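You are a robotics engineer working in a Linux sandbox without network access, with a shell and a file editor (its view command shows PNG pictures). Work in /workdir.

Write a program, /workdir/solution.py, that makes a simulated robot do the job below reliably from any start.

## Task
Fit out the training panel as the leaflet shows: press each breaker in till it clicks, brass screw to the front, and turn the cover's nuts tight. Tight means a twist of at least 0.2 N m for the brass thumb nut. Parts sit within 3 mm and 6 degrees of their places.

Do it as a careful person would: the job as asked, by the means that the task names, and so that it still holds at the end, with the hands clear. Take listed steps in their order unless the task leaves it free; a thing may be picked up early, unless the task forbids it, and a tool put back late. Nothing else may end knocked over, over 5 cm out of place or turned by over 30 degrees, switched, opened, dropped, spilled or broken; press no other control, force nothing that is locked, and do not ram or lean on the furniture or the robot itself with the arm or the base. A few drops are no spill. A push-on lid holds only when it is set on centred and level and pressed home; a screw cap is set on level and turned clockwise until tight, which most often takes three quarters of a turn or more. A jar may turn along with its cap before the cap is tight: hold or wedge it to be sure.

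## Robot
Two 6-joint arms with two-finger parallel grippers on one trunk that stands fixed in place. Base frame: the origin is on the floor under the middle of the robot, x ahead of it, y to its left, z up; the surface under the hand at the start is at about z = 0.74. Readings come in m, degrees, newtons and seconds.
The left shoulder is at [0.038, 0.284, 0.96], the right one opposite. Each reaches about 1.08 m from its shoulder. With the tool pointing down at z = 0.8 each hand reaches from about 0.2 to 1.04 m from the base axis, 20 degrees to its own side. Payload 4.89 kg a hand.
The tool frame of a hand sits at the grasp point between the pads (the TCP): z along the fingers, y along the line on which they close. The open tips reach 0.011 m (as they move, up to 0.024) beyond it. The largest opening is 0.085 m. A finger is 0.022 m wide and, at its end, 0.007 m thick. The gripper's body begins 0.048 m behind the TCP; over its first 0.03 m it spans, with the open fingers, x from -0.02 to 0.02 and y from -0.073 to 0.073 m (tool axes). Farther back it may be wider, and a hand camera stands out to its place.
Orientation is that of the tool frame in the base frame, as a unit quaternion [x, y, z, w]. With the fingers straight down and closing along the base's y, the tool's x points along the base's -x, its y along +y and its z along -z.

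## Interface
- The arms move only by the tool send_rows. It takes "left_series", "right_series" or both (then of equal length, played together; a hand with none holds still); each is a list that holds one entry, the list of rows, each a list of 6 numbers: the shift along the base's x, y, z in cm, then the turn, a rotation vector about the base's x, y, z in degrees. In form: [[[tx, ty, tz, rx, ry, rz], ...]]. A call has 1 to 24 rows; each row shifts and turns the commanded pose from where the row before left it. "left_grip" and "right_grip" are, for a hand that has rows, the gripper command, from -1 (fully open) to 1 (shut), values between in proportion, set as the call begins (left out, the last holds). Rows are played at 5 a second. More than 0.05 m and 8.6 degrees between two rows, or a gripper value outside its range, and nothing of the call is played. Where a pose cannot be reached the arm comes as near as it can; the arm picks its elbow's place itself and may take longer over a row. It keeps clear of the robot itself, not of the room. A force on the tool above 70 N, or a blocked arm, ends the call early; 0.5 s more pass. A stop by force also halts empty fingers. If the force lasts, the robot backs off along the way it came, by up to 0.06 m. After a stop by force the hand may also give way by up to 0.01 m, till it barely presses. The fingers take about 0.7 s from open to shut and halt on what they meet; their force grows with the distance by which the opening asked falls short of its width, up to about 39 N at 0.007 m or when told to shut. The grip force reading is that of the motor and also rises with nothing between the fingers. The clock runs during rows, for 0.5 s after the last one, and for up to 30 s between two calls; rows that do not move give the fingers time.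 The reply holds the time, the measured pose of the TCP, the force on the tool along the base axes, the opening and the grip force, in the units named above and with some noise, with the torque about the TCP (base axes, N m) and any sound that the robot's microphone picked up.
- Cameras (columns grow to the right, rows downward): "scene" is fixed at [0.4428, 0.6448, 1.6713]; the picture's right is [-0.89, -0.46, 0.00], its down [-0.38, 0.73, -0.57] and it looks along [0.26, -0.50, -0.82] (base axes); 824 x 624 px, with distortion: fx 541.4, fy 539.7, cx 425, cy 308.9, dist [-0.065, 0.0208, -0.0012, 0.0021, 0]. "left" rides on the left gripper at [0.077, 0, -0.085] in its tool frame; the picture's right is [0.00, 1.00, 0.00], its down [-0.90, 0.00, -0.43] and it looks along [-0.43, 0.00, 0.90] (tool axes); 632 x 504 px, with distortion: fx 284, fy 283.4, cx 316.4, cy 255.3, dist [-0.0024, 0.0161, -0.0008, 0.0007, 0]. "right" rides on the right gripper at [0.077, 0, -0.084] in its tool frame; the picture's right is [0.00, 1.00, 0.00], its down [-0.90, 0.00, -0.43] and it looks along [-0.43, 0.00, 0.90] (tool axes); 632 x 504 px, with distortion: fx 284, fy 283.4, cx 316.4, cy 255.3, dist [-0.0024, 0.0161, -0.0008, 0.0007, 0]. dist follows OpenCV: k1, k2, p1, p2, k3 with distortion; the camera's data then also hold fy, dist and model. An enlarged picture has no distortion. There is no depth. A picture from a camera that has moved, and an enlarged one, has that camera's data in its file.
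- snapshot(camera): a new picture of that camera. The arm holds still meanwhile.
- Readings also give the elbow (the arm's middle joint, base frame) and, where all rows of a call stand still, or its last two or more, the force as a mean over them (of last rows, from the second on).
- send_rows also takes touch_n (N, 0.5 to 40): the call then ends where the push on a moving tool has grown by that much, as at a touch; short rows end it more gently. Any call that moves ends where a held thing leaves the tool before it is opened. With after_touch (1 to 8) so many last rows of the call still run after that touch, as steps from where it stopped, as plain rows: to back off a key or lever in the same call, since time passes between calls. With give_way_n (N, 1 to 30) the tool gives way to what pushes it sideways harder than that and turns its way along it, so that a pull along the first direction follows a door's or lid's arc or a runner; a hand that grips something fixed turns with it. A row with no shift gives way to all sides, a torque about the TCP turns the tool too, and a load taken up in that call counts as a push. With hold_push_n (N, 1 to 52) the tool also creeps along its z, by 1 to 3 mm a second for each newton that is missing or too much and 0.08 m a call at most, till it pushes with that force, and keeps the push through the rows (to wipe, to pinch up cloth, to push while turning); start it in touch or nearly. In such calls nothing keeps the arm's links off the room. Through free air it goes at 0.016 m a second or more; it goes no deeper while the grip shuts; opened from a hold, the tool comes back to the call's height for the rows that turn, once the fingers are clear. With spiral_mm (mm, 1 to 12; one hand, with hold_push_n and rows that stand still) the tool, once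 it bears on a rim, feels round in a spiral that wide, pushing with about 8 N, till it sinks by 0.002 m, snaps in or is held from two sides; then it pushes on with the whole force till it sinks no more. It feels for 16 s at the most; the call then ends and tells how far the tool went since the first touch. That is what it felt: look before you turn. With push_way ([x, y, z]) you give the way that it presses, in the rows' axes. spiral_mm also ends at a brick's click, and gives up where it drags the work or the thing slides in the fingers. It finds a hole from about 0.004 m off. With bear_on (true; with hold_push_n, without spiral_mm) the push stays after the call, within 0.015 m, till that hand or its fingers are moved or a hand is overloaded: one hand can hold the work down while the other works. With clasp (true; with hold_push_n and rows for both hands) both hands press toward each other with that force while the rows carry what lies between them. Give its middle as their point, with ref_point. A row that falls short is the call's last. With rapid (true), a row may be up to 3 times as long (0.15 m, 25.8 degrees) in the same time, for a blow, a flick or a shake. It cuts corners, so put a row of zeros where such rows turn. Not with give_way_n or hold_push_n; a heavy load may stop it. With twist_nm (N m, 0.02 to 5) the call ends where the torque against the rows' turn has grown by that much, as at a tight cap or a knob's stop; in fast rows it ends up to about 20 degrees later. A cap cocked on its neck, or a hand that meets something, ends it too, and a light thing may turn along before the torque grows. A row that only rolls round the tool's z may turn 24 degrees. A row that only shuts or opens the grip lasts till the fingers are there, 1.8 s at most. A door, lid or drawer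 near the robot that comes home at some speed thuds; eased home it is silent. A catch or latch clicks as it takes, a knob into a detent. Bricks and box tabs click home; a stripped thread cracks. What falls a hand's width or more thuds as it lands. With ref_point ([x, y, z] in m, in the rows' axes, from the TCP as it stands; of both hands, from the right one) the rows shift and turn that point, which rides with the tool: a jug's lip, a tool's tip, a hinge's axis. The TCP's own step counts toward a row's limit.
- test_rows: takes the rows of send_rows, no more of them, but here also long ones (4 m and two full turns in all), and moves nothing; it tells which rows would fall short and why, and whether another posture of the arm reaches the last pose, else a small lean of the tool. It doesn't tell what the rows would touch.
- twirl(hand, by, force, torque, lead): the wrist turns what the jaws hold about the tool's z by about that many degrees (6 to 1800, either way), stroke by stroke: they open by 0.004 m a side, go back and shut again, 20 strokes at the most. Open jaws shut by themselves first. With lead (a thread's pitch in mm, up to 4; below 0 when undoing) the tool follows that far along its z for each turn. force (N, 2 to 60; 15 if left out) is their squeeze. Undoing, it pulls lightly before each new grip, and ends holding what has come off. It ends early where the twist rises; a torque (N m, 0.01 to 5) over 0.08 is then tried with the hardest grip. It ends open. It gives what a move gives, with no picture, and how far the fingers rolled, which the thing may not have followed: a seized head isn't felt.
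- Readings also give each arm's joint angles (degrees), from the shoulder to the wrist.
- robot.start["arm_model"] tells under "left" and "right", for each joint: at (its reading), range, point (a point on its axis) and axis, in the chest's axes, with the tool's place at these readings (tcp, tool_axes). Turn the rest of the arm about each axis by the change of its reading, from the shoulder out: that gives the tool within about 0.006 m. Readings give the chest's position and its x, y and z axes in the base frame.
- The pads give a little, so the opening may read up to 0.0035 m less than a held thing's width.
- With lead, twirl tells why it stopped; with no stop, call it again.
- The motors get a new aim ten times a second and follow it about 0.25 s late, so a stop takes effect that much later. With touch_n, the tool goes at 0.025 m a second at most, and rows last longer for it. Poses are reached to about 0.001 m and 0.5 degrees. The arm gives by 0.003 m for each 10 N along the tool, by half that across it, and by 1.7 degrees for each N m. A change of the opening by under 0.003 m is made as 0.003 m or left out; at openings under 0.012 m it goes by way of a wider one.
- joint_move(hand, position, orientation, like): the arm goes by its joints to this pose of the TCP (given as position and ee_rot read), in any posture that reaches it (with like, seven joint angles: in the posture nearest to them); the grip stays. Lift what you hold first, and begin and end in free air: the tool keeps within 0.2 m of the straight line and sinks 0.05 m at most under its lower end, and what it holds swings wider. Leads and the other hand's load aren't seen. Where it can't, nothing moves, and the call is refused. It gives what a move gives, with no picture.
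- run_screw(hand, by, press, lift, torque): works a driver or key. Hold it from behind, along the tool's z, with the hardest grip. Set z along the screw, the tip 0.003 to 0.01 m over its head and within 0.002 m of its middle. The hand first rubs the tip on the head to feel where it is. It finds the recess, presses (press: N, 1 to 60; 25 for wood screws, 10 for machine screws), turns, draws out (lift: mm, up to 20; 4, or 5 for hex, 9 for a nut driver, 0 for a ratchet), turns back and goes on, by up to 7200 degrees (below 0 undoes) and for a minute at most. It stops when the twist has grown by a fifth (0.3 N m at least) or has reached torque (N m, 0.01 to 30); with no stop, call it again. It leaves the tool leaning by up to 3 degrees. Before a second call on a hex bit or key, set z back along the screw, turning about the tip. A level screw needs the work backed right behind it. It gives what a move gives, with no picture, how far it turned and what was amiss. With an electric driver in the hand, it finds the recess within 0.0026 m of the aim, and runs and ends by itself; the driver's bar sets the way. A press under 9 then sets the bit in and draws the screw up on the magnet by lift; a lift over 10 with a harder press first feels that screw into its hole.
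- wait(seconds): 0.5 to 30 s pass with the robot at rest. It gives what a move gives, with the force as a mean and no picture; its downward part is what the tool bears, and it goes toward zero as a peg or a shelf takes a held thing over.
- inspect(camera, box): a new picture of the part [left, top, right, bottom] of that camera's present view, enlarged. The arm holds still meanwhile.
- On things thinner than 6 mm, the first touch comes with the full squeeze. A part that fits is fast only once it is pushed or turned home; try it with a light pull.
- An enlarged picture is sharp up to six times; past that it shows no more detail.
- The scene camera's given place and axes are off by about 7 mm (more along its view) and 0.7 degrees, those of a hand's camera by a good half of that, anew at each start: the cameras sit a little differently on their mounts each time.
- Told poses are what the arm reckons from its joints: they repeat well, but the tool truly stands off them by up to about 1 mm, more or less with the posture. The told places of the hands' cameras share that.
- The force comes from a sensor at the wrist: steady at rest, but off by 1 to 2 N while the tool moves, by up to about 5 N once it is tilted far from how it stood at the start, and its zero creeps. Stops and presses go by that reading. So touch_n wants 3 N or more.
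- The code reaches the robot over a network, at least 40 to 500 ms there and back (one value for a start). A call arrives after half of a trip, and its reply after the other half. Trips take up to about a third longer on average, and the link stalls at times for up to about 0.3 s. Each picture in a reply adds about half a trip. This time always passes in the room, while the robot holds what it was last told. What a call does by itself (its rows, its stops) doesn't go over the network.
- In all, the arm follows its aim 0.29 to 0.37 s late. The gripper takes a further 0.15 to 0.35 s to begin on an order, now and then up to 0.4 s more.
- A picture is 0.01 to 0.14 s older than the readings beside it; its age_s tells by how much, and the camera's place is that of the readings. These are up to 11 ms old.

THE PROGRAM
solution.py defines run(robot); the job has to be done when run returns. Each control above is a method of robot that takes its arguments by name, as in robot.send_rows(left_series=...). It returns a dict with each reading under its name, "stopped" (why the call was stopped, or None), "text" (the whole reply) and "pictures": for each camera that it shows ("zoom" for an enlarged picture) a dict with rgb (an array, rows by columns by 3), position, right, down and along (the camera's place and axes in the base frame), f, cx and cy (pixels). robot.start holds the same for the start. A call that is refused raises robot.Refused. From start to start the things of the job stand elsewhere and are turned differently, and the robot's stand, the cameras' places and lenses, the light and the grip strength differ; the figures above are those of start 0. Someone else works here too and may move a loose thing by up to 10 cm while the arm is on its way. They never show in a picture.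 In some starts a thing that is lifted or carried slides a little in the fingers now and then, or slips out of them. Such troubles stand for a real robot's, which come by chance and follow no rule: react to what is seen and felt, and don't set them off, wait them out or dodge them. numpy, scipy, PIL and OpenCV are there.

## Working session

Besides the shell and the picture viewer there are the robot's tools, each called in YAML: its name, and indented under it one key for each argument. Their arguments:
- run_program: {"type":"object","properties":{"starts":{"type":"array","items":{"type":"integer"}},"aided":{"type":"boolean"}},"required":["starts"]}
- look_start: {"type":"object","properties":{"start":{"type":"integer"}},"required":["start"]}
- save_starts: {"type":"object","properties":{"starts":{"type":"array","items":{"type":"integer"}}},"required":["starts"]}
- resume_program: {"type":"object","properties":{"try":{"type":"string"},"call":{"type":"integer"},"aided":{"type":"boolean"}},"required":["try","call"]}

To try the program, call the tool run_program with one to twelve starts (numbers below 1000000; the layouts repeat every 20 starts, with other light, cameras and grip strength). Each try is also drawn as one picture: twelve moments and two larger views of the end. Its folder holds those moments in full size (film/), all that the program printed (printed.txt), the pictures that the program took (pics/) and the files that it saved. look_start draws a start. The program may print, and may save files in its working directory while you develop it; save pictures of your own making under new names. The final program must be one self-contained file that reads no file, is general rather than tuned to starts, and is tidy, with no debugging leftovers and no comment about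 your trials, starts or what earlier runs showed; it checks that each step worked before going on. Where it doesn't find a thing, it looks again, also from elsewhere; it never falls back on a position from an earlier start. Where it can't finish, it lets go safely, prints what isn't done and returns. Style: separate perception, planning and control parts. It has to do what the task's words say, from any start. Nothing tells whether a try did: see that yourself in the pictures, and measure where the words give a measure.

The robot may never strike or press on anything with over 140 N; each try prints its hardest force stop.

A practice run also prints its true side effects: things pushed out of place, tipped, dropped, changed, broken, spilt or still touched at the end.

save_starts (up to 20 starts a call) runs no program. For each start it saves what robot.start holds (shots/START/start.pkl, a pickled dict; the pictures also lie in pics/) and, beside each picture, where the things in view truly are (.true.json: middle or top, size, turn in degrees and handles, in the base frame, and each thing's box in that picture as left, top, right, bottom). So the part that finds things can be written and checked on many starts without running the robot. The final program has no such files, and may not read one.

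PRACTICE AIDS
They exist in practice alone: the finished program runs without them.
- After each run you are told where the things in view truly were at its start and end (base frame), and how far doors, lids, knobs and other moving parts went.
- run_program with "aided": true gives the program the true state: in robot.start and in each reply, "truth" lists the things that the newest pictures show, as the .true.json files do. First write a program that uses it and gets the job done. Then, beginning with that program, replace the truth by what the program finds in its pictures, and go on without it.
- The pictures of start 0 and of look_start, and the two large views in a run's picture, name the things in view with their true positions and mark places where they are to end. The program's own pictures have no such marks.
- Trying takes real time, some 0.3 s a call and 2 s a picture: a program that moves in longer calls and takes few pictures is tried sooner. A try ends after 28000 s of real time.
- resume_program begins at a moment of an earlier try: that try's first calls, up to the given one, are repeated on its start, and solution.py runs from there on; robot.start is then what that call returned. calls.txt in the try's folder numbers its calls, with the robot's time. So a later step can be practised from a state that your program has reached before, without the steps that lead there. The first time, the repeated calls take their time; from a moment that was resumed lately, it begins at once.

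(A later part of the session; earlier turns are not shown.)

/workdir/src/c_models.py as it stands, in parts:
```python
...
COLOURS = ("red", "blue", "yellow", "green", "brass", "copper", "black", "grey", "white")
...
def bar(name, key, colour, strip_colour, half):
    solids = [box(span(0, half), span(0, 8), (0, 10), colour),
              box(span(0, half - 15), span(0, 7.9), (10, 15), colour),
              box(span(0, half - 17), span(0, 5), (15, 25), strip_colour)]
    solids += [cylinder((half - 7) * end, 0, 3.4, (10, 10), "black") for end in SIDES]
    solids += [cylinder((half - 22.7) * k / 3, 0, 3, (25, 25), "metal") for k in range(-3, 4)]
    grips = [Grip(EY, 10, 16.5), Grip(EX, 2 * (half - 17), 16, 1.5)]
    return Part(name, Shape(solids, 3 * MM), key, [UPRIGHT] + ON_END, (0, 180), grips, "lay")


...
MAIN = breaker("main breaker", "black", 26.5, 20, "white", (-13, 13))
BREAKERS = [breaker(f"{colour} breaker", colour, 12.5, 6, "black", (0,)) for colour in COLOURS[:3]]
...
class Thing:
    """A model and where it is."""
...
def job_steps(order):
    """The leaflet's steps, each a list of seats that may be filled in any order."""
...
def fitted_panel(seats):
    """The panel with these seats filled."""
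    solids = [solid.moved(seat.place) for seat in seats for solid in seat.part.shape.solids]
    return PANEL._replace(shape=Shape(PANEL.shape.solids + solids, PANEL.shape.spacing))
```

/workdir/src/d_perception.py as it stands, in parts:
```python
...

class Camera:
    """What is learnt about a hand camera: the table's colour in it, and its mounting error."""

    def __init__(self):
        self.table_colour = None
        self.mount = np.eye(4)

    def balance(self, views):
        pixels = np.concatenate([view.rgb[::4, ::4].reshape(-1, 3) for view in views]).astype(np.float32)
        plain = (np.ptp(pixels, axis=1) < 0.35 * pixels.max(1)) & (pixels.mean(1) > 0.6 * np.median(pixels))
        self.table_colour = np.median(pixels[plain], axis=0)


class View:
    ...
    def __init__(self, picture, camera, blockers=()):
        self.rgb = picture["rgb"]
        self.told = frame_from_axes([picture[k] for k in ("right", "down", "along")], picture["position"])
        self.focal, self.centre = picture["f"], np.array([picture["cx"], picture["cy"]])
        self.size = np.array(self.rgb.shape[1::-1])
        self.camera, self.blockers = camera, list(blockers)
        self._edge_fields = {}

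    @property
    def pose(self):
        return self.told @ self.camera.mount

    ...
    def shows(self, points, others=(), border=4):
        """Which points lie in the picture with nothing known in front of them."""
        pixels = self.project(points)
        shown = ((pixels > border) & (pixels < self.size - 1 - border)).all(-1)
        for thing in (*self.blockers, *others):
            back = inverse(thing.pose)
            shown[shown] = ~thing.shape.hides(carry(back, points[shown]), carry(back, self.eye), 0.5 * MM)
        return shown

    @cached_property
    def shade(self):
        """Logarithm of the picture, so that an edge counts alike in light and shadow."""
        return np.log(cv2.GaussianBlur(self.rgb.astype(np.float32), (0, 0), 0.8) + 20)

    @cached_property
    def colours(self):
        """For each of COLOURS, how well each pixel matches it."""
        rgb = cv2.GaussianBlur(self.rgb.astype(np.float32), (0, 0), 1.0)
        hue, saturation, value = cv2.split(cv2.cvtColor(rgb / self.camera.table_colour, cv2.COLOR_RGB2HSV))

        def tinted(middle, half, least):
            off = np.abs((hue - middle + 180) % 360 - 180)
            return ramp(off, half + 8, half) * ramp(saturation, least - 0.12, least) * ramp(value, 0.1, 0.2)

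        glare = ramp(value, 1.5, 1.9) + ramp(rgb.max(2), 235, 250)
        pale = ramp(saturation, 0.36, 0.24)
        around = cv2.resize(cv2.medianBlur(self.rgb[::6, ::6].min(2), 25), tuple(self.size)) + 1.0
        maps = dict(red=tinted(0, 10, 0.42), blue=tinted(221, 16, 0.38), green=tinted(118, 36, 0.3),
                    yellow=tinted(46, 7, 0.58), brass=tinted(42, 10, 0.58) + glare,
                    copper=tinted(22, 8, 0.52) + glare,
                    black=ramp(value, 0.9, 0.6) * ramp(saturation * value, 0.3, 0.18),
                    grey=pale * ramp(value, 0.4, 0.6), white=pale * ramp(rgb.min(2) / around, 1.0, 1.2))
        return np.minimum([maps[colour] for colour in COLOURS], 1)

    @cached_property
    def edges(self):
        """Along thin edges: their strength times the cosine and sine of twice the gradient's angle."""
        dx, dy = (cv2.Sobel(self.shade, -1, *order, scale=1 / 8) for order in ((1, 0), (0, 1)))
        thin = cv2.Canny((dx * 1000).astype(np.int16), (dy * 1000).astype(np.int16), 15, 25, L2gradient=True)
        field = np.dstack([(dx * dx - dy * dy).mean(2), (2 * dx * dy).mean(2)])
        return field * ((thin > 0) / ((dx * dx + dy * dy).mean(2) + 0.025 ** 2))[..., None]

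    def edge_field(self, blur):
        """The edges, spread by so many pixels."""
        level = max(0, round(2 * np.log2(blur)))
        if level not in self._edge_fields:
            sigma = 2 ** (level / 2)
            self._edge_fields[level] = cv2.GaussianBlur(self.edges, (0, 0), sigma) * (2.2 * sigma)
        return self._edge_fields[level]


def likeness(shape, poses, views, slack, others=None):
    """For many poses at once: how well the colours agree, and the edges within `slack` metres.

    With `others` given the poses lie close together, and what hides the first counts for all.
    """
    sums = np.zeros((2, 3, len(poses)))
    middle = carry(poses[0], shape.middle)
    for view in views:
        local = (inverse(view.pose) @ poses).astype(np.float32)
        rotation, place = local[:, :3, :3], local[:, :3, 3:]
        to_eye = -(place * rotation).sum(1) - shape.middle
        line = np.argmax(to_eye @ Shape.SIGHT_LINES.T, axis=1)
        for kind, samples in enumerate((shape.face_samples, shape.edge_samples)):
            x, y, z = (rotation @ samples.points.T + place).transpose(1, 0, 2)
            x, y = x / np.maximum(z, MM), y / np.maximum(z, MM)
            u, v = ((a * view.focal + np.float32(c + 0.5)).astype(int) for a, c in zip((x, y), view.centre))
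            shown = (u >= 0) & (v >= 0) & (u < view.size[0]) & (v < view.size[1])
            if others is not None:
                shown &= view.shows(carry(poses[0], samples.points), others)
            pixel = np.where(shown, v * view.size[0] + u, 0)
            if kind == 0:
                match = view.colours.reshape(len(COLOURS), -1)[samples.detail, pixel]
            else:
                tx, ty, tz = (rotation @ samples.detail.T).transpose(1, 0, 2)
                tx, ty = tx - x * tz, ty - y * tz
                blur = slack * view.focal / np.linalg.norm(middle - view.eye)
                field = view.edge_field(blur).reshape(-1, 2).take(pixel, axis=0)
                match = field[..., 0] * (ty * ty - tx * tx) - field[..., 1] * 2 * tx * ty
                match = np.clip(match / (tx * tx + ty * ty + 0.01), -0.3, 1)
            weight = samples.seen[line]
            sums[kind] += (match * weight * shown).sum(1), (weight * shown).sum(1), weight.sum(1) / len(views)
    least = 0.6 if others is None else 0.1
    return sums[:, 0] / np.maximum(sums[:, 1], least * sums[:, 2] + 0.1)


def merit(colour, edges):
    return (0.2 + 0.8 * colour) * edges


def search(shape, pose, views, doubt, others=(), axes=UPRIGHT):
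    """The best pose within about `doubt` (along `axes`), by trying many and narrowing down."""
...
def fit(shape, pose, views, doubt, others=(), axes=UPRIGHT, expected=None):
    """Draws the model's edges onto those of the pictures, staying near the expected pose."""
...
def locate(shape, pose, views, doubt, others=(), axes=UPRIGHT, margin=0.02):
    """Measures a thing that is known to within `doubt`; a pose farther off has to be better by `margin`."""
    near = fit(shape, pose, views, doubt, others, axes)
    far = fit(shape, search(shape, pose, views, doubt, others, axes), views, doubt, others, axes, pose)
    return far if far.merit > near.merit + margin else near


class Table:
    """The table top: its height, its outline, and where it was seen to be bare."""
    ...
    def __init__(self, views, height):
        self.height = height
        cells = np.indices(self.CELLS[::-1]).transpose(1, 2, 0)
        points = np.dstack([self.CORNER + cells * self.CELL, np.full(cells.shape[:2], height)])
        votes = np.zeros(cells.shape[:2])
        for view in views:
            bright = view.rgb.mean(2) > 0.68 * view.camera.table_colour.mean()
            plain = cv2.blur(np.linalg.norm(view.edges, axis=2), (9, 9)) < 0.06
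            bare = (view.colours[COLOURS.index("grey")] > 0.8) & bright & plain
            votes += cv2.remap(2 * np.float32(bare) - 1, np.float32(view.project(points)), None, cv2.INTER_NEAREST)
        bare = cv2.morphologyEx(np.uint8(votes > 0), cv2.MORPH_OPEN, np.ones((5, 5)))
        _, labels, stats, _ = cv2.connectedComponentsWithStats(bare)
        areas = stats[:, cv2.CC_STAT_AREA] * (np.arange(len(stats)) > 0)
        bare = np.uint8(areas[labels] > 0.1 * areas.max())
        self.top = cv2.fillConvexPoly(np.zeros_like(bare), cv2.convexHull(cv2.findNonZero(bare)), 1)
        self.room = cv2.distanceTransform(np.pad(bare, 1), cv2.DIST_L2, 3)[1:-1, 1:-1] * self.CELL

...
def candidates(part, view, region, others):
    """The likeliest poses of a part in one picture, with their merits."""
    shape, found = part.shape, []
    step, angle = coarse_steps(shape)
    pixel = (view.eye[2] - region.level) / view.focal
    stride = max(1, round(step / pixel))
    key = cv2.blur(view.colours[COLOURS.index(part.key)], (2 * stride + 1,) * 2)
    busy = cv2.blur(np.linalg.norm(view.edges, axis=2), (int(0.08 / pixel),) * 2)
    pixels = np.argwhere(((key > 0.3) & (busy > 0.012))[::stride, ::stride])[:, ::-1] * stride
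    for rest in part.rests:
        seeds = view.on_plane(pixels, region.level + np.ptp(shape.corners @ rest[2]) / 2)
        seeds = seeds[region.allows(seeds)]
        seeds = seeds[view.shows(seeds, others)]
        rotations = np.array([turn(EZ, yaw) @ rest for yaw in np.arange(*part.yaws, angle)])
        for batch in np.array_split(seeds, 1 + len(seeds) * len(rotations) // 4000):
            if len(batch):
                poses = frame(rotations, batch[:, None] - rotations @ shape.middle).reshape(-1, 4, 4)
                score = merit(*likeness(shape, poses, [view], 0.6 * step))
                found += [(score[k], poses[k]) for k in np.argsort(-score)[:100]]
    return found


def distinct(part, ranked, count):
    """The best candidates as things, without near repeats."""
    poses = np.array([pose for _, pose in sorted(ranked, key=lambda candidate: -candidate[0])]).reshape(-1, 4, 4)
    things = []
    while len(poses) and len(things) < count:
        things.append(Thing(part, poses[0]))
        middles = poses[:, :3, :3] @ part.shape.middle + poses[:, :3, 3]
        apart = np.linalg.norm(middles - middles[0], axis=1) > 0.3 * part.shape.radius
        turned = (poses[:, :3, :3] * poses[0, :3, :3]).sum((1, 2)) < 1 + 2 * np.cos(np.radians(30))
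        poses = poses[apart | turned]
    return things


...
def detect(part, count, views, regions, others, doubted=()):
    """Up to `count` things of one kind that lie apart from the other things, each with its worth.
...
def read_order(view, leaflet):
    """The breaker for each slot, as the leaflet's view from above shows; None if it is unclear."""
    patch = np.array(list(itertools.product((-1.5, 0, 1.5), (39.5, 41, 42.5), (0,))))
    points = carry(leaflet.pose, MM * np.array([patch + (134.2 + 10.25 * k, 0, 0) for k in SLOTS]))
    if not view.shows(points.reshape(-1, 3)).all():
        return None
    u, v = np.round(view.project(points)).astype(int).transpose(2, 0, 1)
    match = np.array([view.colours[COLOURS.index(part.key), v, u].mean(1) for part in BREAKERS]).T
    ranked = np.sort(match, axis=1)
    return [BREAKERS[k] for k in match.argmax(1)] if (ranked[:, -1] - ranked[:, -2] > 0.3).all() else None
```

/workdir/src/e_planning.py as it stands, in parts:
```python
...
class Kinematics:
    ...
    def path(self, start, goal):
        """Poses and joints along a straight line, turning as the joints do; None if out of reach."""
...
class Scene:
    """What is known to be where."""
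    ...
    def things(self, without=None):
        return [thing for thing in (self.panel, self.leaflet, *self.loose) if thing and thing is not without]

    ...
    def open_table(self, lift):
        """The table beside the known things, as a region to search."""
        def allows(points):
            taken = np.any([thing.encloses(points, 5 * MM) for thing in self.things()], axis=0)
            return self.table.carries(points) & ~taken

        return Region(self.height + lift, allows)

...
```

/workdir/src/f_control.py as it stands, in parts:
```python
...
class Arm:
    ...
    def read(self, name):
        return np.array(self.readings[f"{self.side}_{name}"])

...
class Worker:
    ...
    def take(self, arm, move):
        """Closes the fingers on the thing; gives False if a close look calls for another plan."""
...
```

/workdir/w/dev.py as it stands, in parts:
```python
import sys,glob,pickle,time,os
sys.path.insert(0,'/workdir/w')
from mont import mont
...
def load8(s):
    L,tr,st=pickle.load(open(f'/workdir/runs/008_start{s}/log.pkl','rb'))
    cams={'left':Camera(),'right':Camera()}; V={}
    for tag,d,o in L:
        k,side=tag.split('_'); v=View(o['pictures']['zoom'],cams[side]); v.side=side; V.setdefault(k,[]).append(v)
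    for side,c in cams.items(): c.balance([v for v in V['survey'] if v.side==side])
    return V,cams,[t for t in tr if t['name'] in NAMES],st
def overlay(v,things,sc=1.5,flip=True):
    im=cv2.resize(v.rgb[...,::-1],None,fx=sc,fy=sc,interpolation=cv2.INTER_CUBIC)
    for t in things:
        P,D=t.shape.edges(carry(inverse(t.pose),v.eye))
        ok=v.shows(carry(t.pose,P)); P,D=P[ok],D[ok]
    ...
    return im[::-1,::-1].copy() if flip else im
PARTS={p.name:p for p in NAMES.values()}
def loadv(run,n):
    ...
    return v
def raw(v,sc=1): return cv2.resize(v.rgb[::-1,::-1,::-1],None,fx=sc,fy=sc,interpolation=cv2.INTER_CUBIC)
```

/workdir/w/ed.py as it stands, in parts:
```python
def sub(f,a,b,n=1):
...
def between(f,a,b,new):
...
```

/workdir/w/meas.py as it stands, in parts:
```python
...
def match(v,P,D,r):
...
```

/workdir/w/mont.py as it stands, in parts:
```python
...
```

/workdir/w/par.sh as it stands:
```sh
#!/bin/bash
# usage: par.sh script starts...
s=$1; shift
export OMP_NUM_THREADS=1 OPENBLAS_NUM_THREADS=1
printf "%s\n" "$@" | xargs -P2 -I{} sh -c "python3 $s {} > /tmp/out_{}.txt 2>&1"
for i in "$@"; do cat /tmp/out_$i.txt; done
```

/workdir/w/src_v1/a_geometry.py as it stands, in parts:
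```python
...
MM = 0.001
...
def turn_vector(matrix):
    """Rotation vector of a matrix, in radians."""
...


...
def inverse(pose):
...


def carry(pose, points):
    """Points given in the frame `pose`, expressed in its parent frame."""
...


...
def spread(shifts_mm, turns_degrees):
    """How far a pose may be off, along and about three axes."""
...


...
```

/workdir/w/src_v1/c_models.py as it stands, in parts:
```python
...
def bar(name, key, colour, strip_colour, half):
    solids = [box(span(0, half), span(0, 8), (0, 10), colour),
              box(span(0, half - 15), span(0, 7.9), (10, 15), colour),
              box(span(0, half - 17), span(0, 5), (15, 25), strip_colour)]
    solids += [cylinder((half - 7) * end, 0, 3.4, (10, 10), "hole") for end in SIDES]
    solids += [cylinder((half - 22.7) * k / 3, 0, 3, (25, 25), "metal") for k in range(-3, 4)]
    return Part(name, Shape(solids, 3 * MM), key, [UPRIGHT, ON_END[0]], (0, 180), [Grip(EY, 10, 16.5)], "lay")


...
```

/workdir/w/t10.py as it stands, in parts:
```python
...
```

```bash
cd /workdir && cp -r src w/src_v2 && cat > /tmp/e.py <<'E'
import sys; sys.path.insert(0,'/workdir/w')
from ed import *
sub('d','''class Camera:
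''','''def kept(method):
    """A property that is remembered for the pictures used last."""
    return property(lru_cache(maxsize=11)(method))


class Camera:
''')
sub('d','''        self._edge_fields = {}
''','')
sub('d','''    @cached_property
    def shade''','''    @kept
    def shade''')
sub('d','''    @cached_property
    def colours(self):
        """For each of COLOURS, how well each pixel matches it."""''','''    @kept
    def colours(self):
        """For each of COLOURS, how well each pixel matches it, from 0 to 255."""''')
sub('d','''        return np.minimum([maps[colour] for colour in COLOURS], 1)

    @cached_property
''','''        return np.array([np.uint8(255 * np.minimum(maps[colour], 1)) for colour in COLOURS])

    @kept
''')
between('d','    def edge_field(self, blur):','def likeness','''    @lru_cache(maxsize=40)
    def edge_field(self, level):
        """The edges in hundredths, spread by a width that doubles every second level."""
        sigma = 2 ** (level / 2)
        return np.int16(cv2.GaussianBlur(self.edges, (0, 0), sigma) * (220 * sigma))


''')
sub('d','''match = view.colours.reshape(len(COLOURS), -1)[samples.detail, pixel]''','''match = view.colours.reshape(len(COLOURS), -1)[samples.detail, pixel] / np.float32(255)''')
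sub('d','''                field = view.edge_field(blur).reshape(-1, 2).take(pixel, axis=0)
''','''                field = view.edge_field(max(0, round(2 * np.log2(blur)))).reshape(-1, 2).take(pixel, axis=0)
''')
sub('d','''match = np.clip(match / (tx * tx + ty * ty + 0.01), -0.3, 1)''','''match = np.clip(match / (100 * (tx * tx + ty * ty) + 1), -0.3, 1)''')
sub('d','''(view.colours[COLOURS.index("grey")] > 0.8)''','''(view.colours[COLOURS.index("grey")] > 204)''')
sub('d','''((key > 0.3) & (busy > 0.012))''','''((key > 76) & (busy > 0.012))''')
sub('d','''v, u].mean(1) for part in BREAKERS]).T
''','''v, u].mean(1) / 255 for part in BREAKERS]).T
''')
sub('d','''        seeds = seeds[view.shows(seeds, others)]
''','')
sub('d','''// 4000):
            if len(batch):''','''// 2000):
            batch = batch[view.shows(batch, others)]
            if len(batch):''')
sub('d','''found += [(score[k], poses[k]) for k in np.argsort(-score)[:100]]''','''best = np.argsort(-score)[:60]
                found += zip(score[best], poses[best])''')
E
python3 /tmp/e.py && cd w && OMP_NUM_THREADS=1 python3 t10.py 14
```

```text
import 93 MB peak 93 now 0.3s
load 116 MB peak 114 now 0.3s
table 223 MB peak 221 now 1.1s
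{'rgb': (dtype('uint8'), 955)}
panel 282 MB peak 282 now 6.1s
leaflet 290 MB peak 290 now 7.9s
cal 326 MB peak 326 now 12.1s
cover 330 MB peak 323 now 14.2s
red breaker 371 MB peak 372 now 19.9s
blue breaker 371 MB peak 372 now 24.4s
yellow breaker 371 MB peak 372 now 28.3s
main breaker 844 MB peak 376 now 41.2s
ground bar 844 MB peak 376 now 43.3s
thumb nut 844 MB peak 376 now 46.0s
neutral bar 844 MB peak 376 now 49.9sTraceback (most recent call last):
  File "/workdir/w/t10.py", line 13, in <module>
    print([len(v._edge_fields) for v in V['survey']])
               ^^^^^^^^^^^^^^
AttributeError: 'View' object has no attribute '_edge_fields'. Did you mean: 'edge_field'?
```

```bash
cd /workdir && python3 - <<'E'
import re,glob
for f in sorted(glob.glob('runs/011_start*/log.txt')):
    L=open(f).read().split('\n'); cur=None
    if len(L)<200: continue
    print(f)
    for l in L:
        m=re.search(r"MOVE \('(\w+)', '([\w ]+)'",l)
        if m: cur=m.group(2)
        m=re.match(r"\s*(\d+)\s+([\d.]+)\s+locate ([\w ]+) merit ([\d.]+) share ([\d.]+) moved \[(.*?)\] \[(.*?)\]",l)
        if m and (m.group(3)==cur or m.group(3)=='panel'):
            d=[float(x) for x in m.group(6).split()]; a=[float(x) for x in m.group(7).split()]
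            if (max(map(abs,d))>2.5 or max(map(abs,a))>3 or float(m.group(4))<0.55) and float(m.group(5))>0.1: print('  ',l[:150])
E
```

```text
runs/011_start21/log.txt
    131  393.1   locate red breaker merit 0.82 share 1.00 moved [ 0.5  2.7 -1.9] [-0.  -0.4  0.2]
    244  661.4   locate blue breaker merit 0.90 share 1.00 moved [-0.2  1.   0.5] [-4.6  1.6 -0.2]
    253  682.7   locate blue breaker merit 0.68 share 0.89 moved [ 2.8  0.4 -1.2] [ 0.1 -0.4  0.1]
    290  767.9   locate blue breaker merit 0.71 share 0.89 moved [ 2.8  0.1 -1.1] [ 0.1 -0.4  0.3]
    335  871.5   locate thumb nut merit 0.98 share 1.00 moved [-0.6  3.2 -4.6] [4.4 6.8 1. ]
runs/011_start26/log.txt
     50  165.2   locate neutral bar merit 0.76 share 1.00 moved [-0.7 -2.6 -2. ] [4.5 2.  0.2]
     97  279.3   locate panel merit 0.59 share 0.41 moved [-0.   2.7 -1.6] [-0.  0.  0.]
    109  308.2   locate red breaker merit 0.54 share 0.76 moved [ 0.8  0.2 -0.1] [ 0.5  0.  -0. ]
    206  559.7   locate red breaker merit 0.70 share 1.00 moved [2.5 2.9 0.4] [-0.3  0.4  0.3]
    222  596.9   locate red breaker merit 0.86 share 1.00 moved [-1.7 -3.1 -5.2] [ 0.2 -1.2  0.1]
    293  779.0   locate blue breaker merit 0.79 share 1.00 moved [-2.  -2.5 -3.1] [ 0.4 -0.3  0.6]
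    312  825.6   locate cover merit 0.96 share 0.53 moved [-0.7 -2.8 -1.1] [ 0.7 -0.1 -0. ]
    329  864.2   locate panel merit 0.53 share 0.19 moved [ 0.6 -0.  -0.1] [ 0. -0. -0.]
    331  870.9   locate thumb nut merit 0.90 share 1.00 moved [ 0.2 -3.  -3.1] [0.8 1.2 1.5]
    331  870.9   locate thumb nut merit 0.84 share 0.77 moved [-0.9 -2.7 -0.6] [ 0.3 -0.3 -0. ]
runs/011_start30/log.txt
     76  276.4   locate ground bar merit 0.62 share 0.70 moved [-3.4 -1.2  2. ] [-0.1  0.8  0.1]
     76  276.4   locate ground bar merit 0.69 share 0.66 moved [-0.5 -1.   5.6] [-0.2 15.6 -0.4]
    133  418.0   locate blue breaker merit 0.93 share 0.86 moved [ 0.2  2.6 -0.2] [ 0.3 -0.5  0.2]
    160  486.8   locate blue breaker merit 0.83 share 1.00 moved [ 0.   1.9 -1.5] [ 5.7 -0.5  0.1]
    195  574.9   locate yellow breaker merit 0.83 share 1.00 moved [ 0.4  1.4 -2.6] [ 0.2 -0.7 -0.7]
    302  828.8   locate thumb nut merit 0.98 share 1.00 moved [ 1.5 -1.4 -3.9] [-0.  -0.3  0. ]
runs/011_start35/log.txt
     68  247.9   locate ground bar merit 0.86 share 1.00 moved [-0.6  0.5  2.8] [ 1.9  2.6 -0.2]
    178  503.3   locate blue breaker merit 0.87 share 1.00 moved [ 0.8 -0.1  2.6] [-0.5 -0.8 -0.1]
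    198  551.9   locate red breaker merit 0.86 share 1.00 moved [0.6 0.  3.1] [-0.5 -0.8 -0.1]
    238  649.5   locate blue breaker merit 0.85 share 1.00 moved [0.7 0.1 3.2] [-0.6 -0.9 -0.1]
```

```bash
cd /workdir && sed -n '/ 67 .*MOVE/,/ 85 .*MOVE/p' runs/011_start30/log.txt | cut -c1-230; cd w; cat > t11.py <<'E'
import tracemalloc
from dev import *
for n in ('face_samples','edge_samples'):
    tracemalloc.start(); t=time.time(); getattr(MAIN.shape,n); print(n,tracemalloc.get_traced_memory()[1]>>20,time.time()-t); tracemalloc.stop()
P=fitted_panel([s for st in job_steps([BREAKERS[0]]*8) for s in st])
for n in ('face_samples','edge_samples'):
    tracemalloc.start(); t=time.time(); getattr(P.shape,n); print(n,tracemalloc.get_traced_memory()[1]>>20,time.time()-t); tracemalloc.stop()
tracemalloc.start(); t=time.time(); P.shape.edges(np.array([0,0,.3])); print(len(P.shape.edge_rows),tracemalloc.get_traced_memory()[1]>>20,time.time()-t); tracemalloc.stop()
E
python3 t11.py
```

```text
  67  257.2 MOVE ('left', 'ground bar', array([583.3, 290.6, 764.6]), 'tilt', 0, 'grip', 10, 'lean', 0, 'seat', array([ 82., -62.,   8.]))
  68  261.5     l send_ 10 {'left_grip': 0.41} at [ 120.6 -192.6  135.7] F [ 0.   0.1 -0.1] w 24.9   
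  69  261.5   view 26
  69  261.5   locate ground bar merit 0.78 share 1.00 moved [ 1.2 -0.4 -1.8] [-0.7  1.4  0.3]
  70  264.2     l send_ 3 {} at [ 119.1 -193.1  119.3] F [-0.2  0.5 -0.1] w 24.9   
  71  267.6     l send_ 12 {'touch_n': 7} at [ 118.6 -193.1   68.9] F [ 0.1 -0.1  0.3] w 24.9   
  72  269.6     l send_ 5 {'touch_n': 7} at [ 119.2 -192.1   49.6] F [-0.2  0.2  0.8] w 24.9   
  73  271.4     l send_ 1 {'left_grip': 1.0} at [ 119.  -192.1   49.7] F [0.1 0.1 0.5] w 10.1   
  74  274.0     l send_ 8 {} at [ 119.3 -192.9  139.8] F [ 0.1  0.4 -0.8] w 10.1   
  75  276.4     l send_ 7 {} at [ 82.6 -60.7 140.9] F [ 0.3  0.2 -0.5] w 10.1   
  76  276.4   view 27
  76  276.4   locate ground bar merit 0.62 share 0.70 moved [-3.4 -1.2  2. ] [-0.1  0.8  0.1]
  76  276.4   locate ground bar merit 0.69 share 0.66 moved [-0.5 -1.   5.6] [-0.2 15.6 -0.4]
  76  276.4   locate panel merit 0.77 share 0.52 moved [ 0.1  0.4 -1.2] [ 0.  -0.   0.1]
  77  279.4     l send_ 2 {} at [ 85.9 -63.2 143.6] F [ 0.2  0.4 -0.1] w 10.1   
  78  283.4     l send_ 15 {'touch_n': 7} at [ 86.3 -63.1  73.7] F [ 0.2  0.1 -0.2] w 10.1   
  79  283.4   view 28
  79  283.4   locate ground bar merit 0.86 share 0.66 moved [ 2.5 -0.2 -2.2] [-0.2  0.2  0.1]
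  79  283.4   locate panel merit 0.73 share 0.36 moved [ 0.3 -0.7 -0.1] [0. 0. 0.]
  80  285.7     l send_ 2 {} at [ 83.8 -62.4  71.3] F [-0.1  1.1 -0.4] w 10.1   
  81  289.5     l send_ 16 {'touch_n': 6} at [ 83.5 -63.   50.5] F [-0.1  0.5 -0.2] w 10.1  stopped in row 14 (left hand): the force on the tool changed by as much as was asked; the commanded pose now lies on the row's line, as fa
  82  291.5     l send_ 9 {'touch_n': 10} at [ 83.2 -62.8  50.1] F [-0.3  0.1  1.1] w 10.1  stopped in row 5 (left hand): the force on the tool changed by as much as was asked; the commanded pose now lies on the row's line, as far
  83  293.2     l send_ 1 {'left_grip': 0.48} at [ 83.2 -62.9  50. ] F [0.2 0.1 0.2] w 22.1   
  84  296.4     l send_ 10 {} at [ 84.3 -62.8 134.7] F [0.2 0.4 0.1] w 22.1   
  85  296.4   view 29
  85  296.4   locate panel merit 0.86 share 0.42 moved [-0.3  0.4  0.1] [0. 0. 0.]
  85  296.4   locate ground bar merit 0.59 share 0.94 moved [ 0.6 -0.2  0.2] [0.3 0.8 0.1]
  85  296.4 FILLED ground bar
  85  296.4 MOVE ('right', 'main breaker', array([ 703.4, -167.9,  782.2]), 'tilt', 0, 'grip', 42, 'lean', 0, 'seat', array([-126. ,    0. ,    9.5]))
face_samples 3 0.08399534225463867
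edge_samples 0 0.09249305725097656
face_samples 121 1.253749132156372
edge_samples 3 0.9336841106414795
5602 59 0.0890507698059082
```

```bash
cd /workdir/w && cat > t11.py <<'E'
import tracemalloc, dev
from dev import *
V,cams,tr,st=load8(14); sc=Scene(); sc.table=Table(V['survey'],0.74)
th,m=pickle.load(open('/tmp/k14.pkl','rb'))
for n,p in th:
    t=Thing(PARTS[n],p)
    if n=='panel': sc.panel=t
    elif n=='leaflet': sc.leaflet=t
    elif n!='main breaker': sc.loose.append(t)
tracemalloc.start()
for name in ('candidates','distinct','search','fit'):
    def mk(f,name):
        def g(*a,**k):
            tracemalloc.reset_peak(); b=tracemalloc.get_traced_memory()[0]; r=f(*a,**k); p=tracemalloc.get_traced_memory()[1]-b
            if p>40e6: print(name,p>>20)
            return r
        return g
    setattr(dev,name,mk(getattr(dev,name),name))
detect(MAIN,1,V['survey'],[sc.open_table(0.006)],sc.things())
a=loadv('011_start30',27); b=loadv('011_start30',28)
cv2.imwrite('/tmp/m.png',np.hstack([raw(a),raw(b)]))
E
python3 t11.py
```

```text
distinct 495
```

View /tmp/m.png

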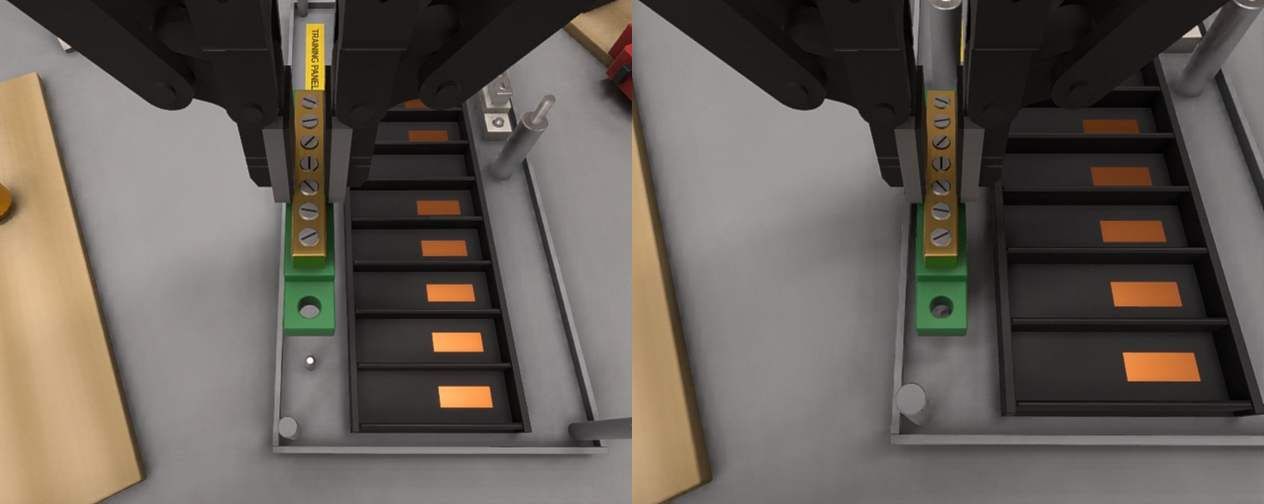

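```bash
cd /workdir
python3 - <<'E'
import sys; sys.path.insert(0,'/workdir/w')
from ed import *
sub('d','things.append(Thing(part, poses[0]))','things.append(Thing(part, poses[0].copy()))')
E
cd w; sed -i '$d' t10.py; OMP_NUM_THREADS=1 python3 t10.py 14 | tail -2; cat t5.py; cat > t12.py <<'E'
# collect in-hand views with a well-fitted pose -> /tmp/inhand.pkl
from dev import *
import re
out=[]
for run in sys.argv[1:]:
    L=open(f'/workdir/runs/{run}/log.txt').read()
    for n in map(int,re.findall(r'view (\d+)',L)):
        v=loadv(run,n)
        if v.load:
            d=spread([2.5,.7,2.5],[.7,3,.7]); A=v.tool[:3,:3]
            f=locate(v.load.shape,v.load.pose,[v],d,v.things,A)
            if f.merit<0.7:
                g=locate(v.load.shape,v.load.pose,[v],d*(3,1,3,1,4,1),v.things,A); g=locate(v.load.shape,g.pose,[v],d,v.things,A); f=g if g.merit>f.merit+.05 else f
            out.append((run,n,v.load.part.name,f.pose,f.merit))
    print(run,[(o[1],o[2][:4],round(o[4],2)) for o in out if o[0]==run and o[4]<0.72])
    pickle.dump([o for o in out if o[0]==run],open(f'/workdir/w/inhand_{run}.pkl','wb'))
E
./par.sh t12.py 011_start21 011_start26 011_start30 011_start35
```

```text
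thumb nut 327 MB peak 327 now 46.1s
neutral bar 327 MB peak 327 now 50.0s
from dev import *
PARTS={p.name:p for p in NAMES.values()}
for s in map(int,sys.argv[1:]):
    V,cams,tr,st=load8(s); K,M=pickle.load(open(f'/tmp/k{s}.pkl','rb'))
    chest=frame_from_axes(st['chest axes'],st['chest position']); sc=Scene(); pl=Planner(sc,{k:Kinematics(st['arm_model'][k],chest) for k in ('left','right')})
    T=[Thing(PARTS[n],p) for n,p in K]; sc.panel,sc.leaflet,sc.loose=T[0],T[1],T[2:]; sc.table=Table(V['survey'],0.74)
    if os.environ.get('TOPPLE'):
        rng=np.random.default_rng(s)
        for t in sc.loose:
            if t.part in (NEUTRAL_BAR,GROUND_BAR,NUT):
                R=turn(EZ,yaw_of(t.pose)+rng.normal()*10)@(t.part.rests[1+rng.integers(2)]); m=t.middle; m[2]=t.bottom+np.ptp(t.shape.corners@R[2])/2
                t.pose=frame(R,m-R@t.shape.middle)
    r,b,y=BREAKERS; out=[]; t0=time.time(); tools={k:frame(pointing_down(0),(0.42,y_,1.06)) for k,y_ in (('left',.52),('right',-.52))}
    for step in job_steps([r,b,y,b,r,r,y,b]):
        step=list(step)
        while step and len(out)<40:
            m=pl.next_move(step)
            if m is None: out.append('NONE '+step[0].part.name); step.pop(0); continue
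            tool=m.thing.pose@m.grasp.hold; load=Thing(m.thing.part,inverse(m.grasp.hold))
            r1=pl.route(m.side,tools[m.side],backed_off(tool,HOVER),m.grasp.opening,None); sc.loose.remove(m.thing)
            goal=raised(sc.pose_of(m.seat)@m.target@m.grasp.hold,CRUISE-m.seat.place[2]) if m.seat else raised(m.target@m.grasp.hold,0.06)
            r2=pl.route(m.side,raised(tool,0.84-m.thing.bottom),goal,m.grasp.grip.width,load); tools[m.side]=goal
            out.append(f"{m.side[0]}:{m.thing.part.name[:3]}"+('' if m.seat else f"(g{m.grasp.grip.width} l{180-tilt_of(tool):.0f}>{180-tilt_of(goal):.0f} t{tilt_of(m.target):.0f} {m.target[0,3]:.2f},{m.target[1,3]:.2f})")+f"[{r1 and len(r1)},{r2 and len(r2)}]")
            if m.seat: sc.fill(m.seat); step=[q for q in step if q is not m.seat]
            else: sc.loose.append(Thing(m.thing.part,m.target))
    print(s,f'{time.time()-t0:.0f}s',*out)
011_start21 [(23, 'neut', np.float64(0.64)), (68, 'blue', np.float64(0.68)), (74, 'blue', np.float64(0.71))]
011_start26 [(23, 'neut', np.float64(0.7)), (55, 'red ', np.float64(0.59))]
011_start30 [(23, 'neut', np.float64(0.61)), (24, 'neut', np.float64(0.7)), (27, 'grou', np.float64(0.62)), (59, 'red ', np.float64(0.7)), (65, 'blue', np.float64(0.69))]
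011_start35 [(23, 'neut', np.float64(0.62)), (24, 'neut', np.float64(0.71))]
```

```bash
cd /workdir/w && cat > t13.py <<'E'
from dev import *
IH={(o[0],o[1]):o for f in glob.glob('inhand_*.pkl') for o in pickle.load(open(f,'rb'))}
a=loadv('011_start30',27); b=loadv('011_start30',28)
true=a.tool@inverse(b.tool)@IH['011_start30',28][3]; A=a.tool[:3,:3]; S=a.load.shape
d=spread([2.5,.7,2.5],[.7,3,.7])
f=fit(S,true,[a],d,a.things,A); print(f.merit, (inverse(a.tool)@f.pose)[:3,3]*1000,(inverse(a.tool)@true)[:3,3]*1000,(inverse(a.tool)@a.load.pose)[:3,3]*1000)
print('pivot: tool origin in part frames',(inverse(a.load.pose)@a.tool)[:3,3]*1000,(inverse(true)@a.tool)[:3,3]*1000, np.degrees(turn_vector(A.T@true[:3,:3]@a.load.pose[:3,:3].T@A)))
for sl in (3,2,1,.6):
    print(sl,merit(*likeness(S,np.array([true,a.load.pose]),[a],sl*MM,a.things)))
g=search(S,a.load.pose,[a],d*(3,1,3,1,4,1),a.things,A); print(merit(*likeness(S,g[None],[a],.6*MM,a.things)), A.T@(carry(g,S.middle)-carry(true,S.middle))*1000,np.degrees(turn_vector(A.T@g[:3,:3]@true[:3,:3].T@A)))
cv2.imwrite('/tmp/m.png',np.hstack([overlay(a,[Thing(a.load.part,p)],2)[100:750,450:800] for p in (a.load.pose,g,true)]))
E
python3 t13.py
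```

```text
0.49003211113007883 [-0.712 -0.861 40.411] [-1.402 -0.939 41.002] [-0.704  0.36  41.156]
pivot: tool origin in part frames [ 0.539  0.601 41.156] [ 1.92  -0.917 40.982] [-0.311  0.955  0.247]
3 [0.345 0.31 ]
2 [0.36  0.312]
1 [0.37  0.253]
0.6 [0.354 0.171]
[0.362] [-2.035  0.587  8.355] [ 0.115 10.567 -0.731]
```

View /tmp/m.png

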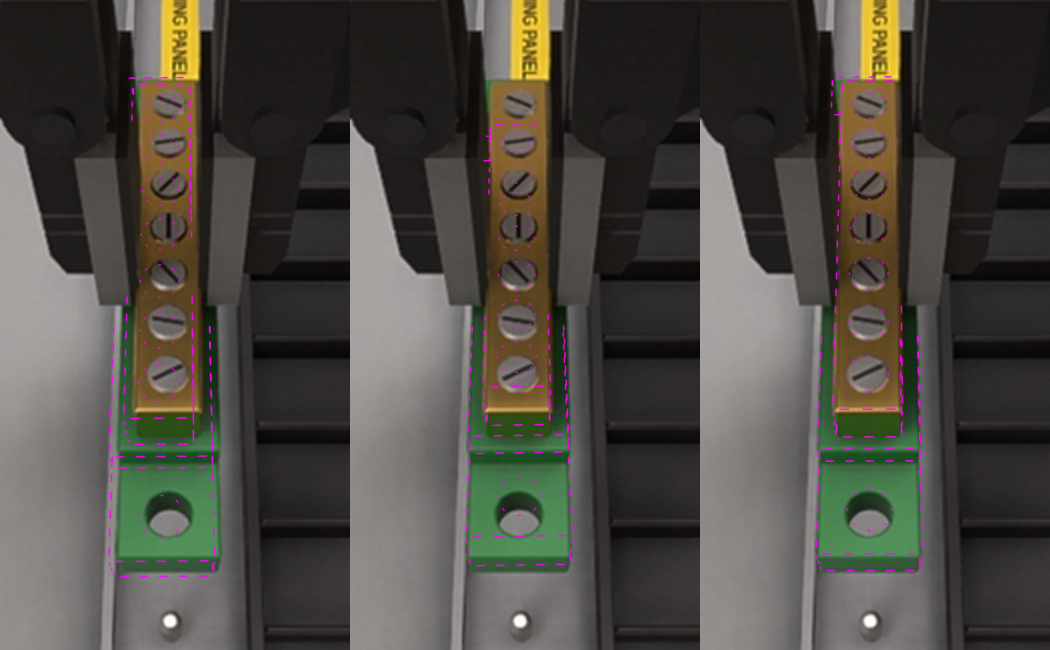

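```bash
cd /workdir/w && cat > t14.py <<'E'
from dev import *
np.set_printoptions(precision=2)
for run in ('011_start30',):
    for n in list(range(0,8))+list(range(20,46)):
        v=loadv(run,n); R=inverse(v.tool)@v.told
        print(n,v.side[0],R[:3,3]*1000,np.degrees(turn_vector(R[:3,:3])),round(v.focal),v.centre, v.load and v.load.part.name)
E
python3 t14.py
```

```text
0 r [ 76.9   0.8 -83.9] [-19.98 -20.03  88.37] 478 [317.  427.5] None
1 r [ 76.97   0.9  -83.65] [-20.06 -20.12  88.39] 478 [317.  427.5] None
2 r [ 76.6    0.63 -84.1 ] [-20.05 -19.96  88.41] 478 [317.  427.5] None
3 r [ 77.1    0.57 -83.76] [-19.93 -19.96  88.44] 478 [317.  427.5] None
4 l [ 74.7   -0.49 -79.5 ] [-20.08 -20.13  88.34] 478 [317.  427.5] None
5 l [ 75.26  -0.73 -79.55] [-20.15 -20.08  88.31] 478 [317.  427.5] None
6 l [ 74.74  -0.4  -79.95] [-20.   -20.    88.35] 478 [317.  427.5] None
7 l [ 74.44  -0.6  -79.75] [-19.99 -20.01  88.34] 478 [317.  427.5] None
20 r [ 77.06   0.97 -84.25] [-19.93 -20.    88.53] 478 [317.  427.5] None
21 l [ 74.83  -0.04 -79.68] [-19.96 -20.16  88.35] 478 [317.  427.5] None
22 l [ 74.64  -0.96 -79.5 ] [-20.11 -19.92  88.46] 529 [317.  354.5] None
23 l [ 74.77  -1.1  -79.31] [-20.21 -19.87  88.47] 418 [316.9 252.1] neutral bar
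24 l [ 74.82  -0.76 -79.47] [-20.15 -19.97  88.36] 418 [316.9 252.1] neutral bar
25 l [ 74.3   -0.6  -79.72] [-19.99 -19.92  88.45] 529 [317.  354.5] None
26 l [ 74.65  -0.46 -79.8 ] [-20.08 -20.02  88.51] 529 [317.  354.5] None
27 l [ 74.67  -0.25 -79.72] [-20.08 -19.99  88.38] 418 [316.9 252.1] ground bar
28 l [ 74.32  -0.27 -79.37] [-20.11 -20.04  88.42] 418 [316.9 252.1] ground bar
29 l [ 74.7   -0.45 -79.51] [-20.04 -20.09  88.32] 529 [317.  354.5] None
30 r [ 76.26  -0.17 -84.12] [-19.94 -20.02  88.45] 529 [317.  354.5] None
31 r [ 76.94   0.45 -84.25] [-20.05 -19.9   88.34] 418 [316.9 252.1] main breaker
32 r [ 76.93   0.62 -84.19] [-20.07 -19.98  88.32] 418 [316.9 252.1] main breaker
33 r [ 76.68   0.57 -84.01] [-19.99 -19.92  88.41] 529 [317.  354.5] None
34 r [ 75.76  -0.17 -84.11] [-19.82 -19.96  88.51] 529 [317.  354.5] None
35 r [ 77.18   0.65 -84.11] [-20.09 -20.05  88.26] 418 [316.9 252.1] red breaker
36 r [ 76.92   1.13 -83.89] [-20.03 -20.09  88.4 ] 418 [316.9 252.1] red breaker
37 r [ 76.93   0.52 -83.73] [-20.01 -19.97  88.43] 529 [317.  354.5] None
38 r [ 75.78  -0.13 -84.01] [-19.86 -20.03  88.43] 529 [317.  354.5] None
39 r [ 76.84   0.83 -84.09] [-20.01 -19.99  88.42] 418 [316.9 252.1] blue breaker
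40 r [ 76.95   0.97 -83.79] [-20.03 -20.06  88.4 ] 418 [316.9 252.1] blue breaker
41 r [ 76.92   0.61 -84.01] [-20.16 -20.05  88.36] 529 [317.  354.5] None
42 r [ 75.82  -0.16 -83.79] [-19.95 -20.01  88.47] 529 [317.  354.5] None
43 r [ 76.99   0.7  -84.01] [-20.07 -20.01  88.47] 418 [316.9 252.1] yellow breaker
44 r [ 76.84   1.23 -84.54] [-19.96 -20.01  88.41] 418 [316.9 252.1] yellow breaker
45 r [ 76.78   0.64 -84.15] [-20.07 -19.96  88.43] 529 [317.  354.5] None
```

```bash
cd /workdir/w && cat > t13.py <<'E'
from dev import *
IH={(o[0],o[1]):o for f in glob.glob('inhand_*.pkl') for o in pickle.load(open(f,'rb'))}
a=loadv('011_start30',27); b=loadv('011_start30',28)
tb=IH['011_start30',28][3]
true=a.pose@inverse(b.pose)@tb; S=a.load.shape
d=spread([2.5,.7,2.5],[.7,3,.7]); ims=[]
for v,p in ((a,true),(b,tb)):
    A=v.tool[:3,:3]
    f=fit(S,p,[v],d,v.things,A); print(f.merit,f.share,likeness(S,f.pose[None],[v],MM,v.things).ravel(), A.T@(carry(f.pose,S.middle)-carry(p,S.middle))*1000,np.degrees(turn_vector(A.T@f.pose[:3,:3]@p[:3,:3].T@A)))
    ims.append(overlay(v,[Thing(a.load.part,f.pose)],3)[200:1100,800:1080])
    ims.append(raw(v,3)[200:1100,800:1080])
cv2.imwrite('/tmp/m.png',np.hstack(ims))
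E
python3 t13.py
```

```text
0.48779681438405853 0.6714285714285714 [0.399 0.731] [ 0.234 -0.033 -0.355] [-0.12   0.273  0.05 ]
0.8639844574449224 0.6678571428571428 [0.922 0.705] [ 0.087  0.007 -0.117] [-0.086  0.084  0.005]
```

View /tmp/m.png

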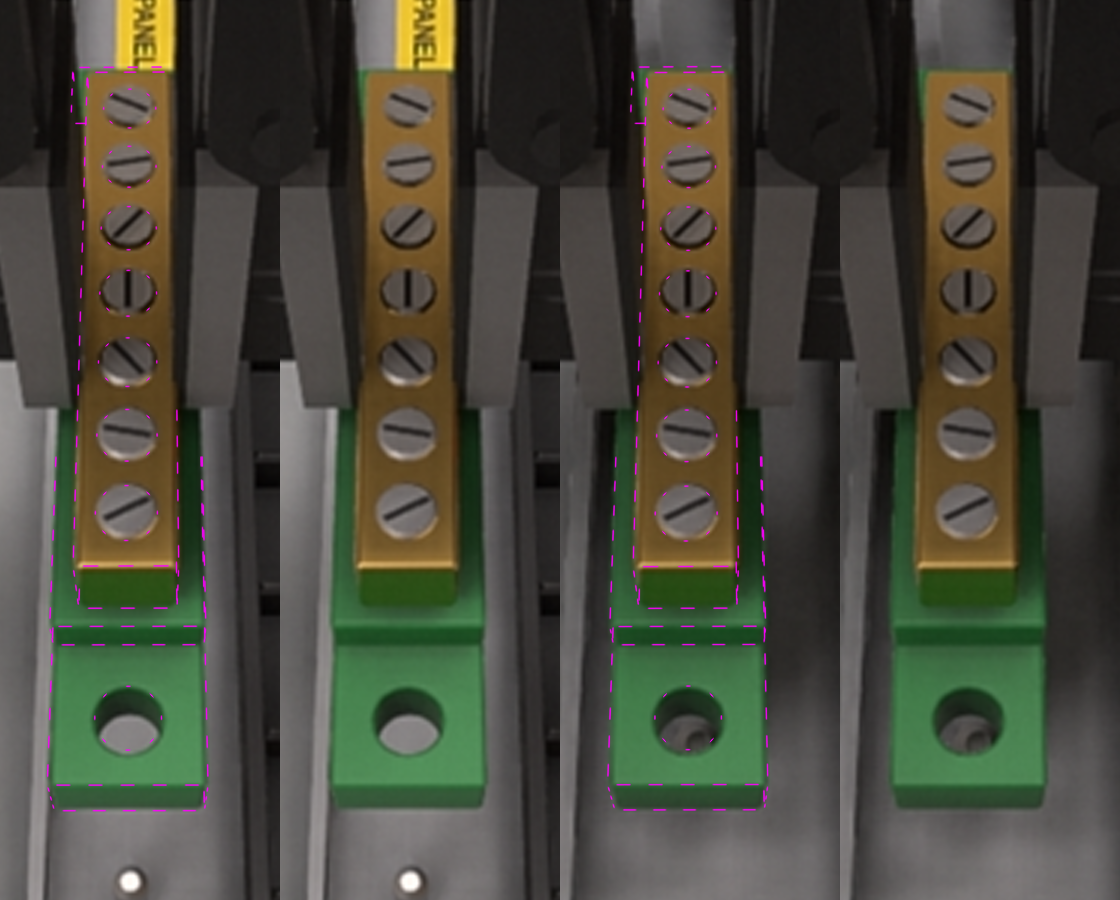

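```bash
cd /workdir/w && python3 - <<'E'
from ed import *
sub('c','''3.4, (10, 10), "black")''','''3.4, (10, 10), "hole")''')
E
./par.sh t1.py 0 1 4 5 6 10 13 14 15 16; ./par.sh t12.py 011_start21 011_start26 011_start30 011_start35
```

```text
0 86s pane 50/10 | leaf 67/42 | cove 91/19 | red  71[e4 y44 t90/90] 65 57/35 | blue 64 63 55/- | yell 75 60/19 | main 70/28 | grou 58/- | thum 85 80/28 | neut 67/22
1 94s pane 59/19 | leaf 72/42 | cove 70/24 | red  65 62 60/- | blue 68 63 53/31 | yell 71 63/25 | main 52/- | grou 53/- | thum 83[e2 y-0 t10/0] 75/26 | neut 65/37
4 89s pane 52/16 | leaf 71/37 | cove 91/22 | red  69 60 59/- | blue 57 50 44/- | yell 75 58/- | main 50/31 | grou 65/- | thum 90 86/3 | neut 71/31
5 82s pane 63/21 | leaf 43/28 | cove 86/31 | red  80[e9 y0 t0/0] 76 74/- | blue 71 64 63/17 | yell 81 69/- | main 63/25 | grou 69/- | thum 80 79/14 | neut 59/57
6 91s pane 65/8 | leaf 68/37 | cove 92/19 | red  67 64 56/8 | blue 68 64 70/- | yell 72 69/23 | main 57/32 | grou 71/- | thum 90 88/19 | neut 66/31
10 100s pane 63[e12 y0 t0/0]/11 | leaf 46/34 | cove 87/24 | red  71 69 64/- | blue 66 64 63/- | yell 82 74/- | main 65/18 | grou 70/- | thum 92 87/31 | neut 69/34
13 89s pane 48/12 | leaf 48/31 | cove 86/29 | red  75 75[e5 y0 t0/0] 65/27 | blue 89 65 58/45 | yell 84 74/- | main 57/12 | grou 56/- | thum 87 87/18 | neut 63/31
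14 85s pane 71/10 | leaf 67/36 | cove 96/22 | red  74 66 62/- | blue 64 60 60/- | yell 79 78/40 | main 64/30 | grou 72/- | thum 88 82/15 | neut 65/27
15 88s pane 61/12 | leaf 50/32 | cove 92/24 | red  78 64 64/47 | blue 71 60 51/- | yell 82 70/- | main 60/- | grou 78/- | thum 87 89/17 | neut 65/38
16 78s pane 57/10 | leaf 71/30 | cove 73/19 | red  70 70 69/12 | blue 62 60 60[e4 y0 t0/0]/34 | yell 81 75/- | main 74/24 | grou 57/29 | thum 79 78/14 | neut 56/36
011_start21 [(23, 'neut', np.float64(0.58)), (24, 'neut', np.float64(0.71)), (68, 'blue', np.float64(0.68)), (74, 'blue', np.float64(0.71))]
011_start26 [(23, 'neut', np.float64(0.62)), (55, 'red ', np.float64(0.59))]
011_start30 [(23, 'neut', np.float64(0.55)), (24, 'neut', np.float64(0.67)), (59, 'red ', np.float64(0.7)), (65, 'blue', np.float64(0.69))]
011_start35 [(23, 'neut', np.float64(0.64)), (24, 'neut', np.float64(0.69))]
```

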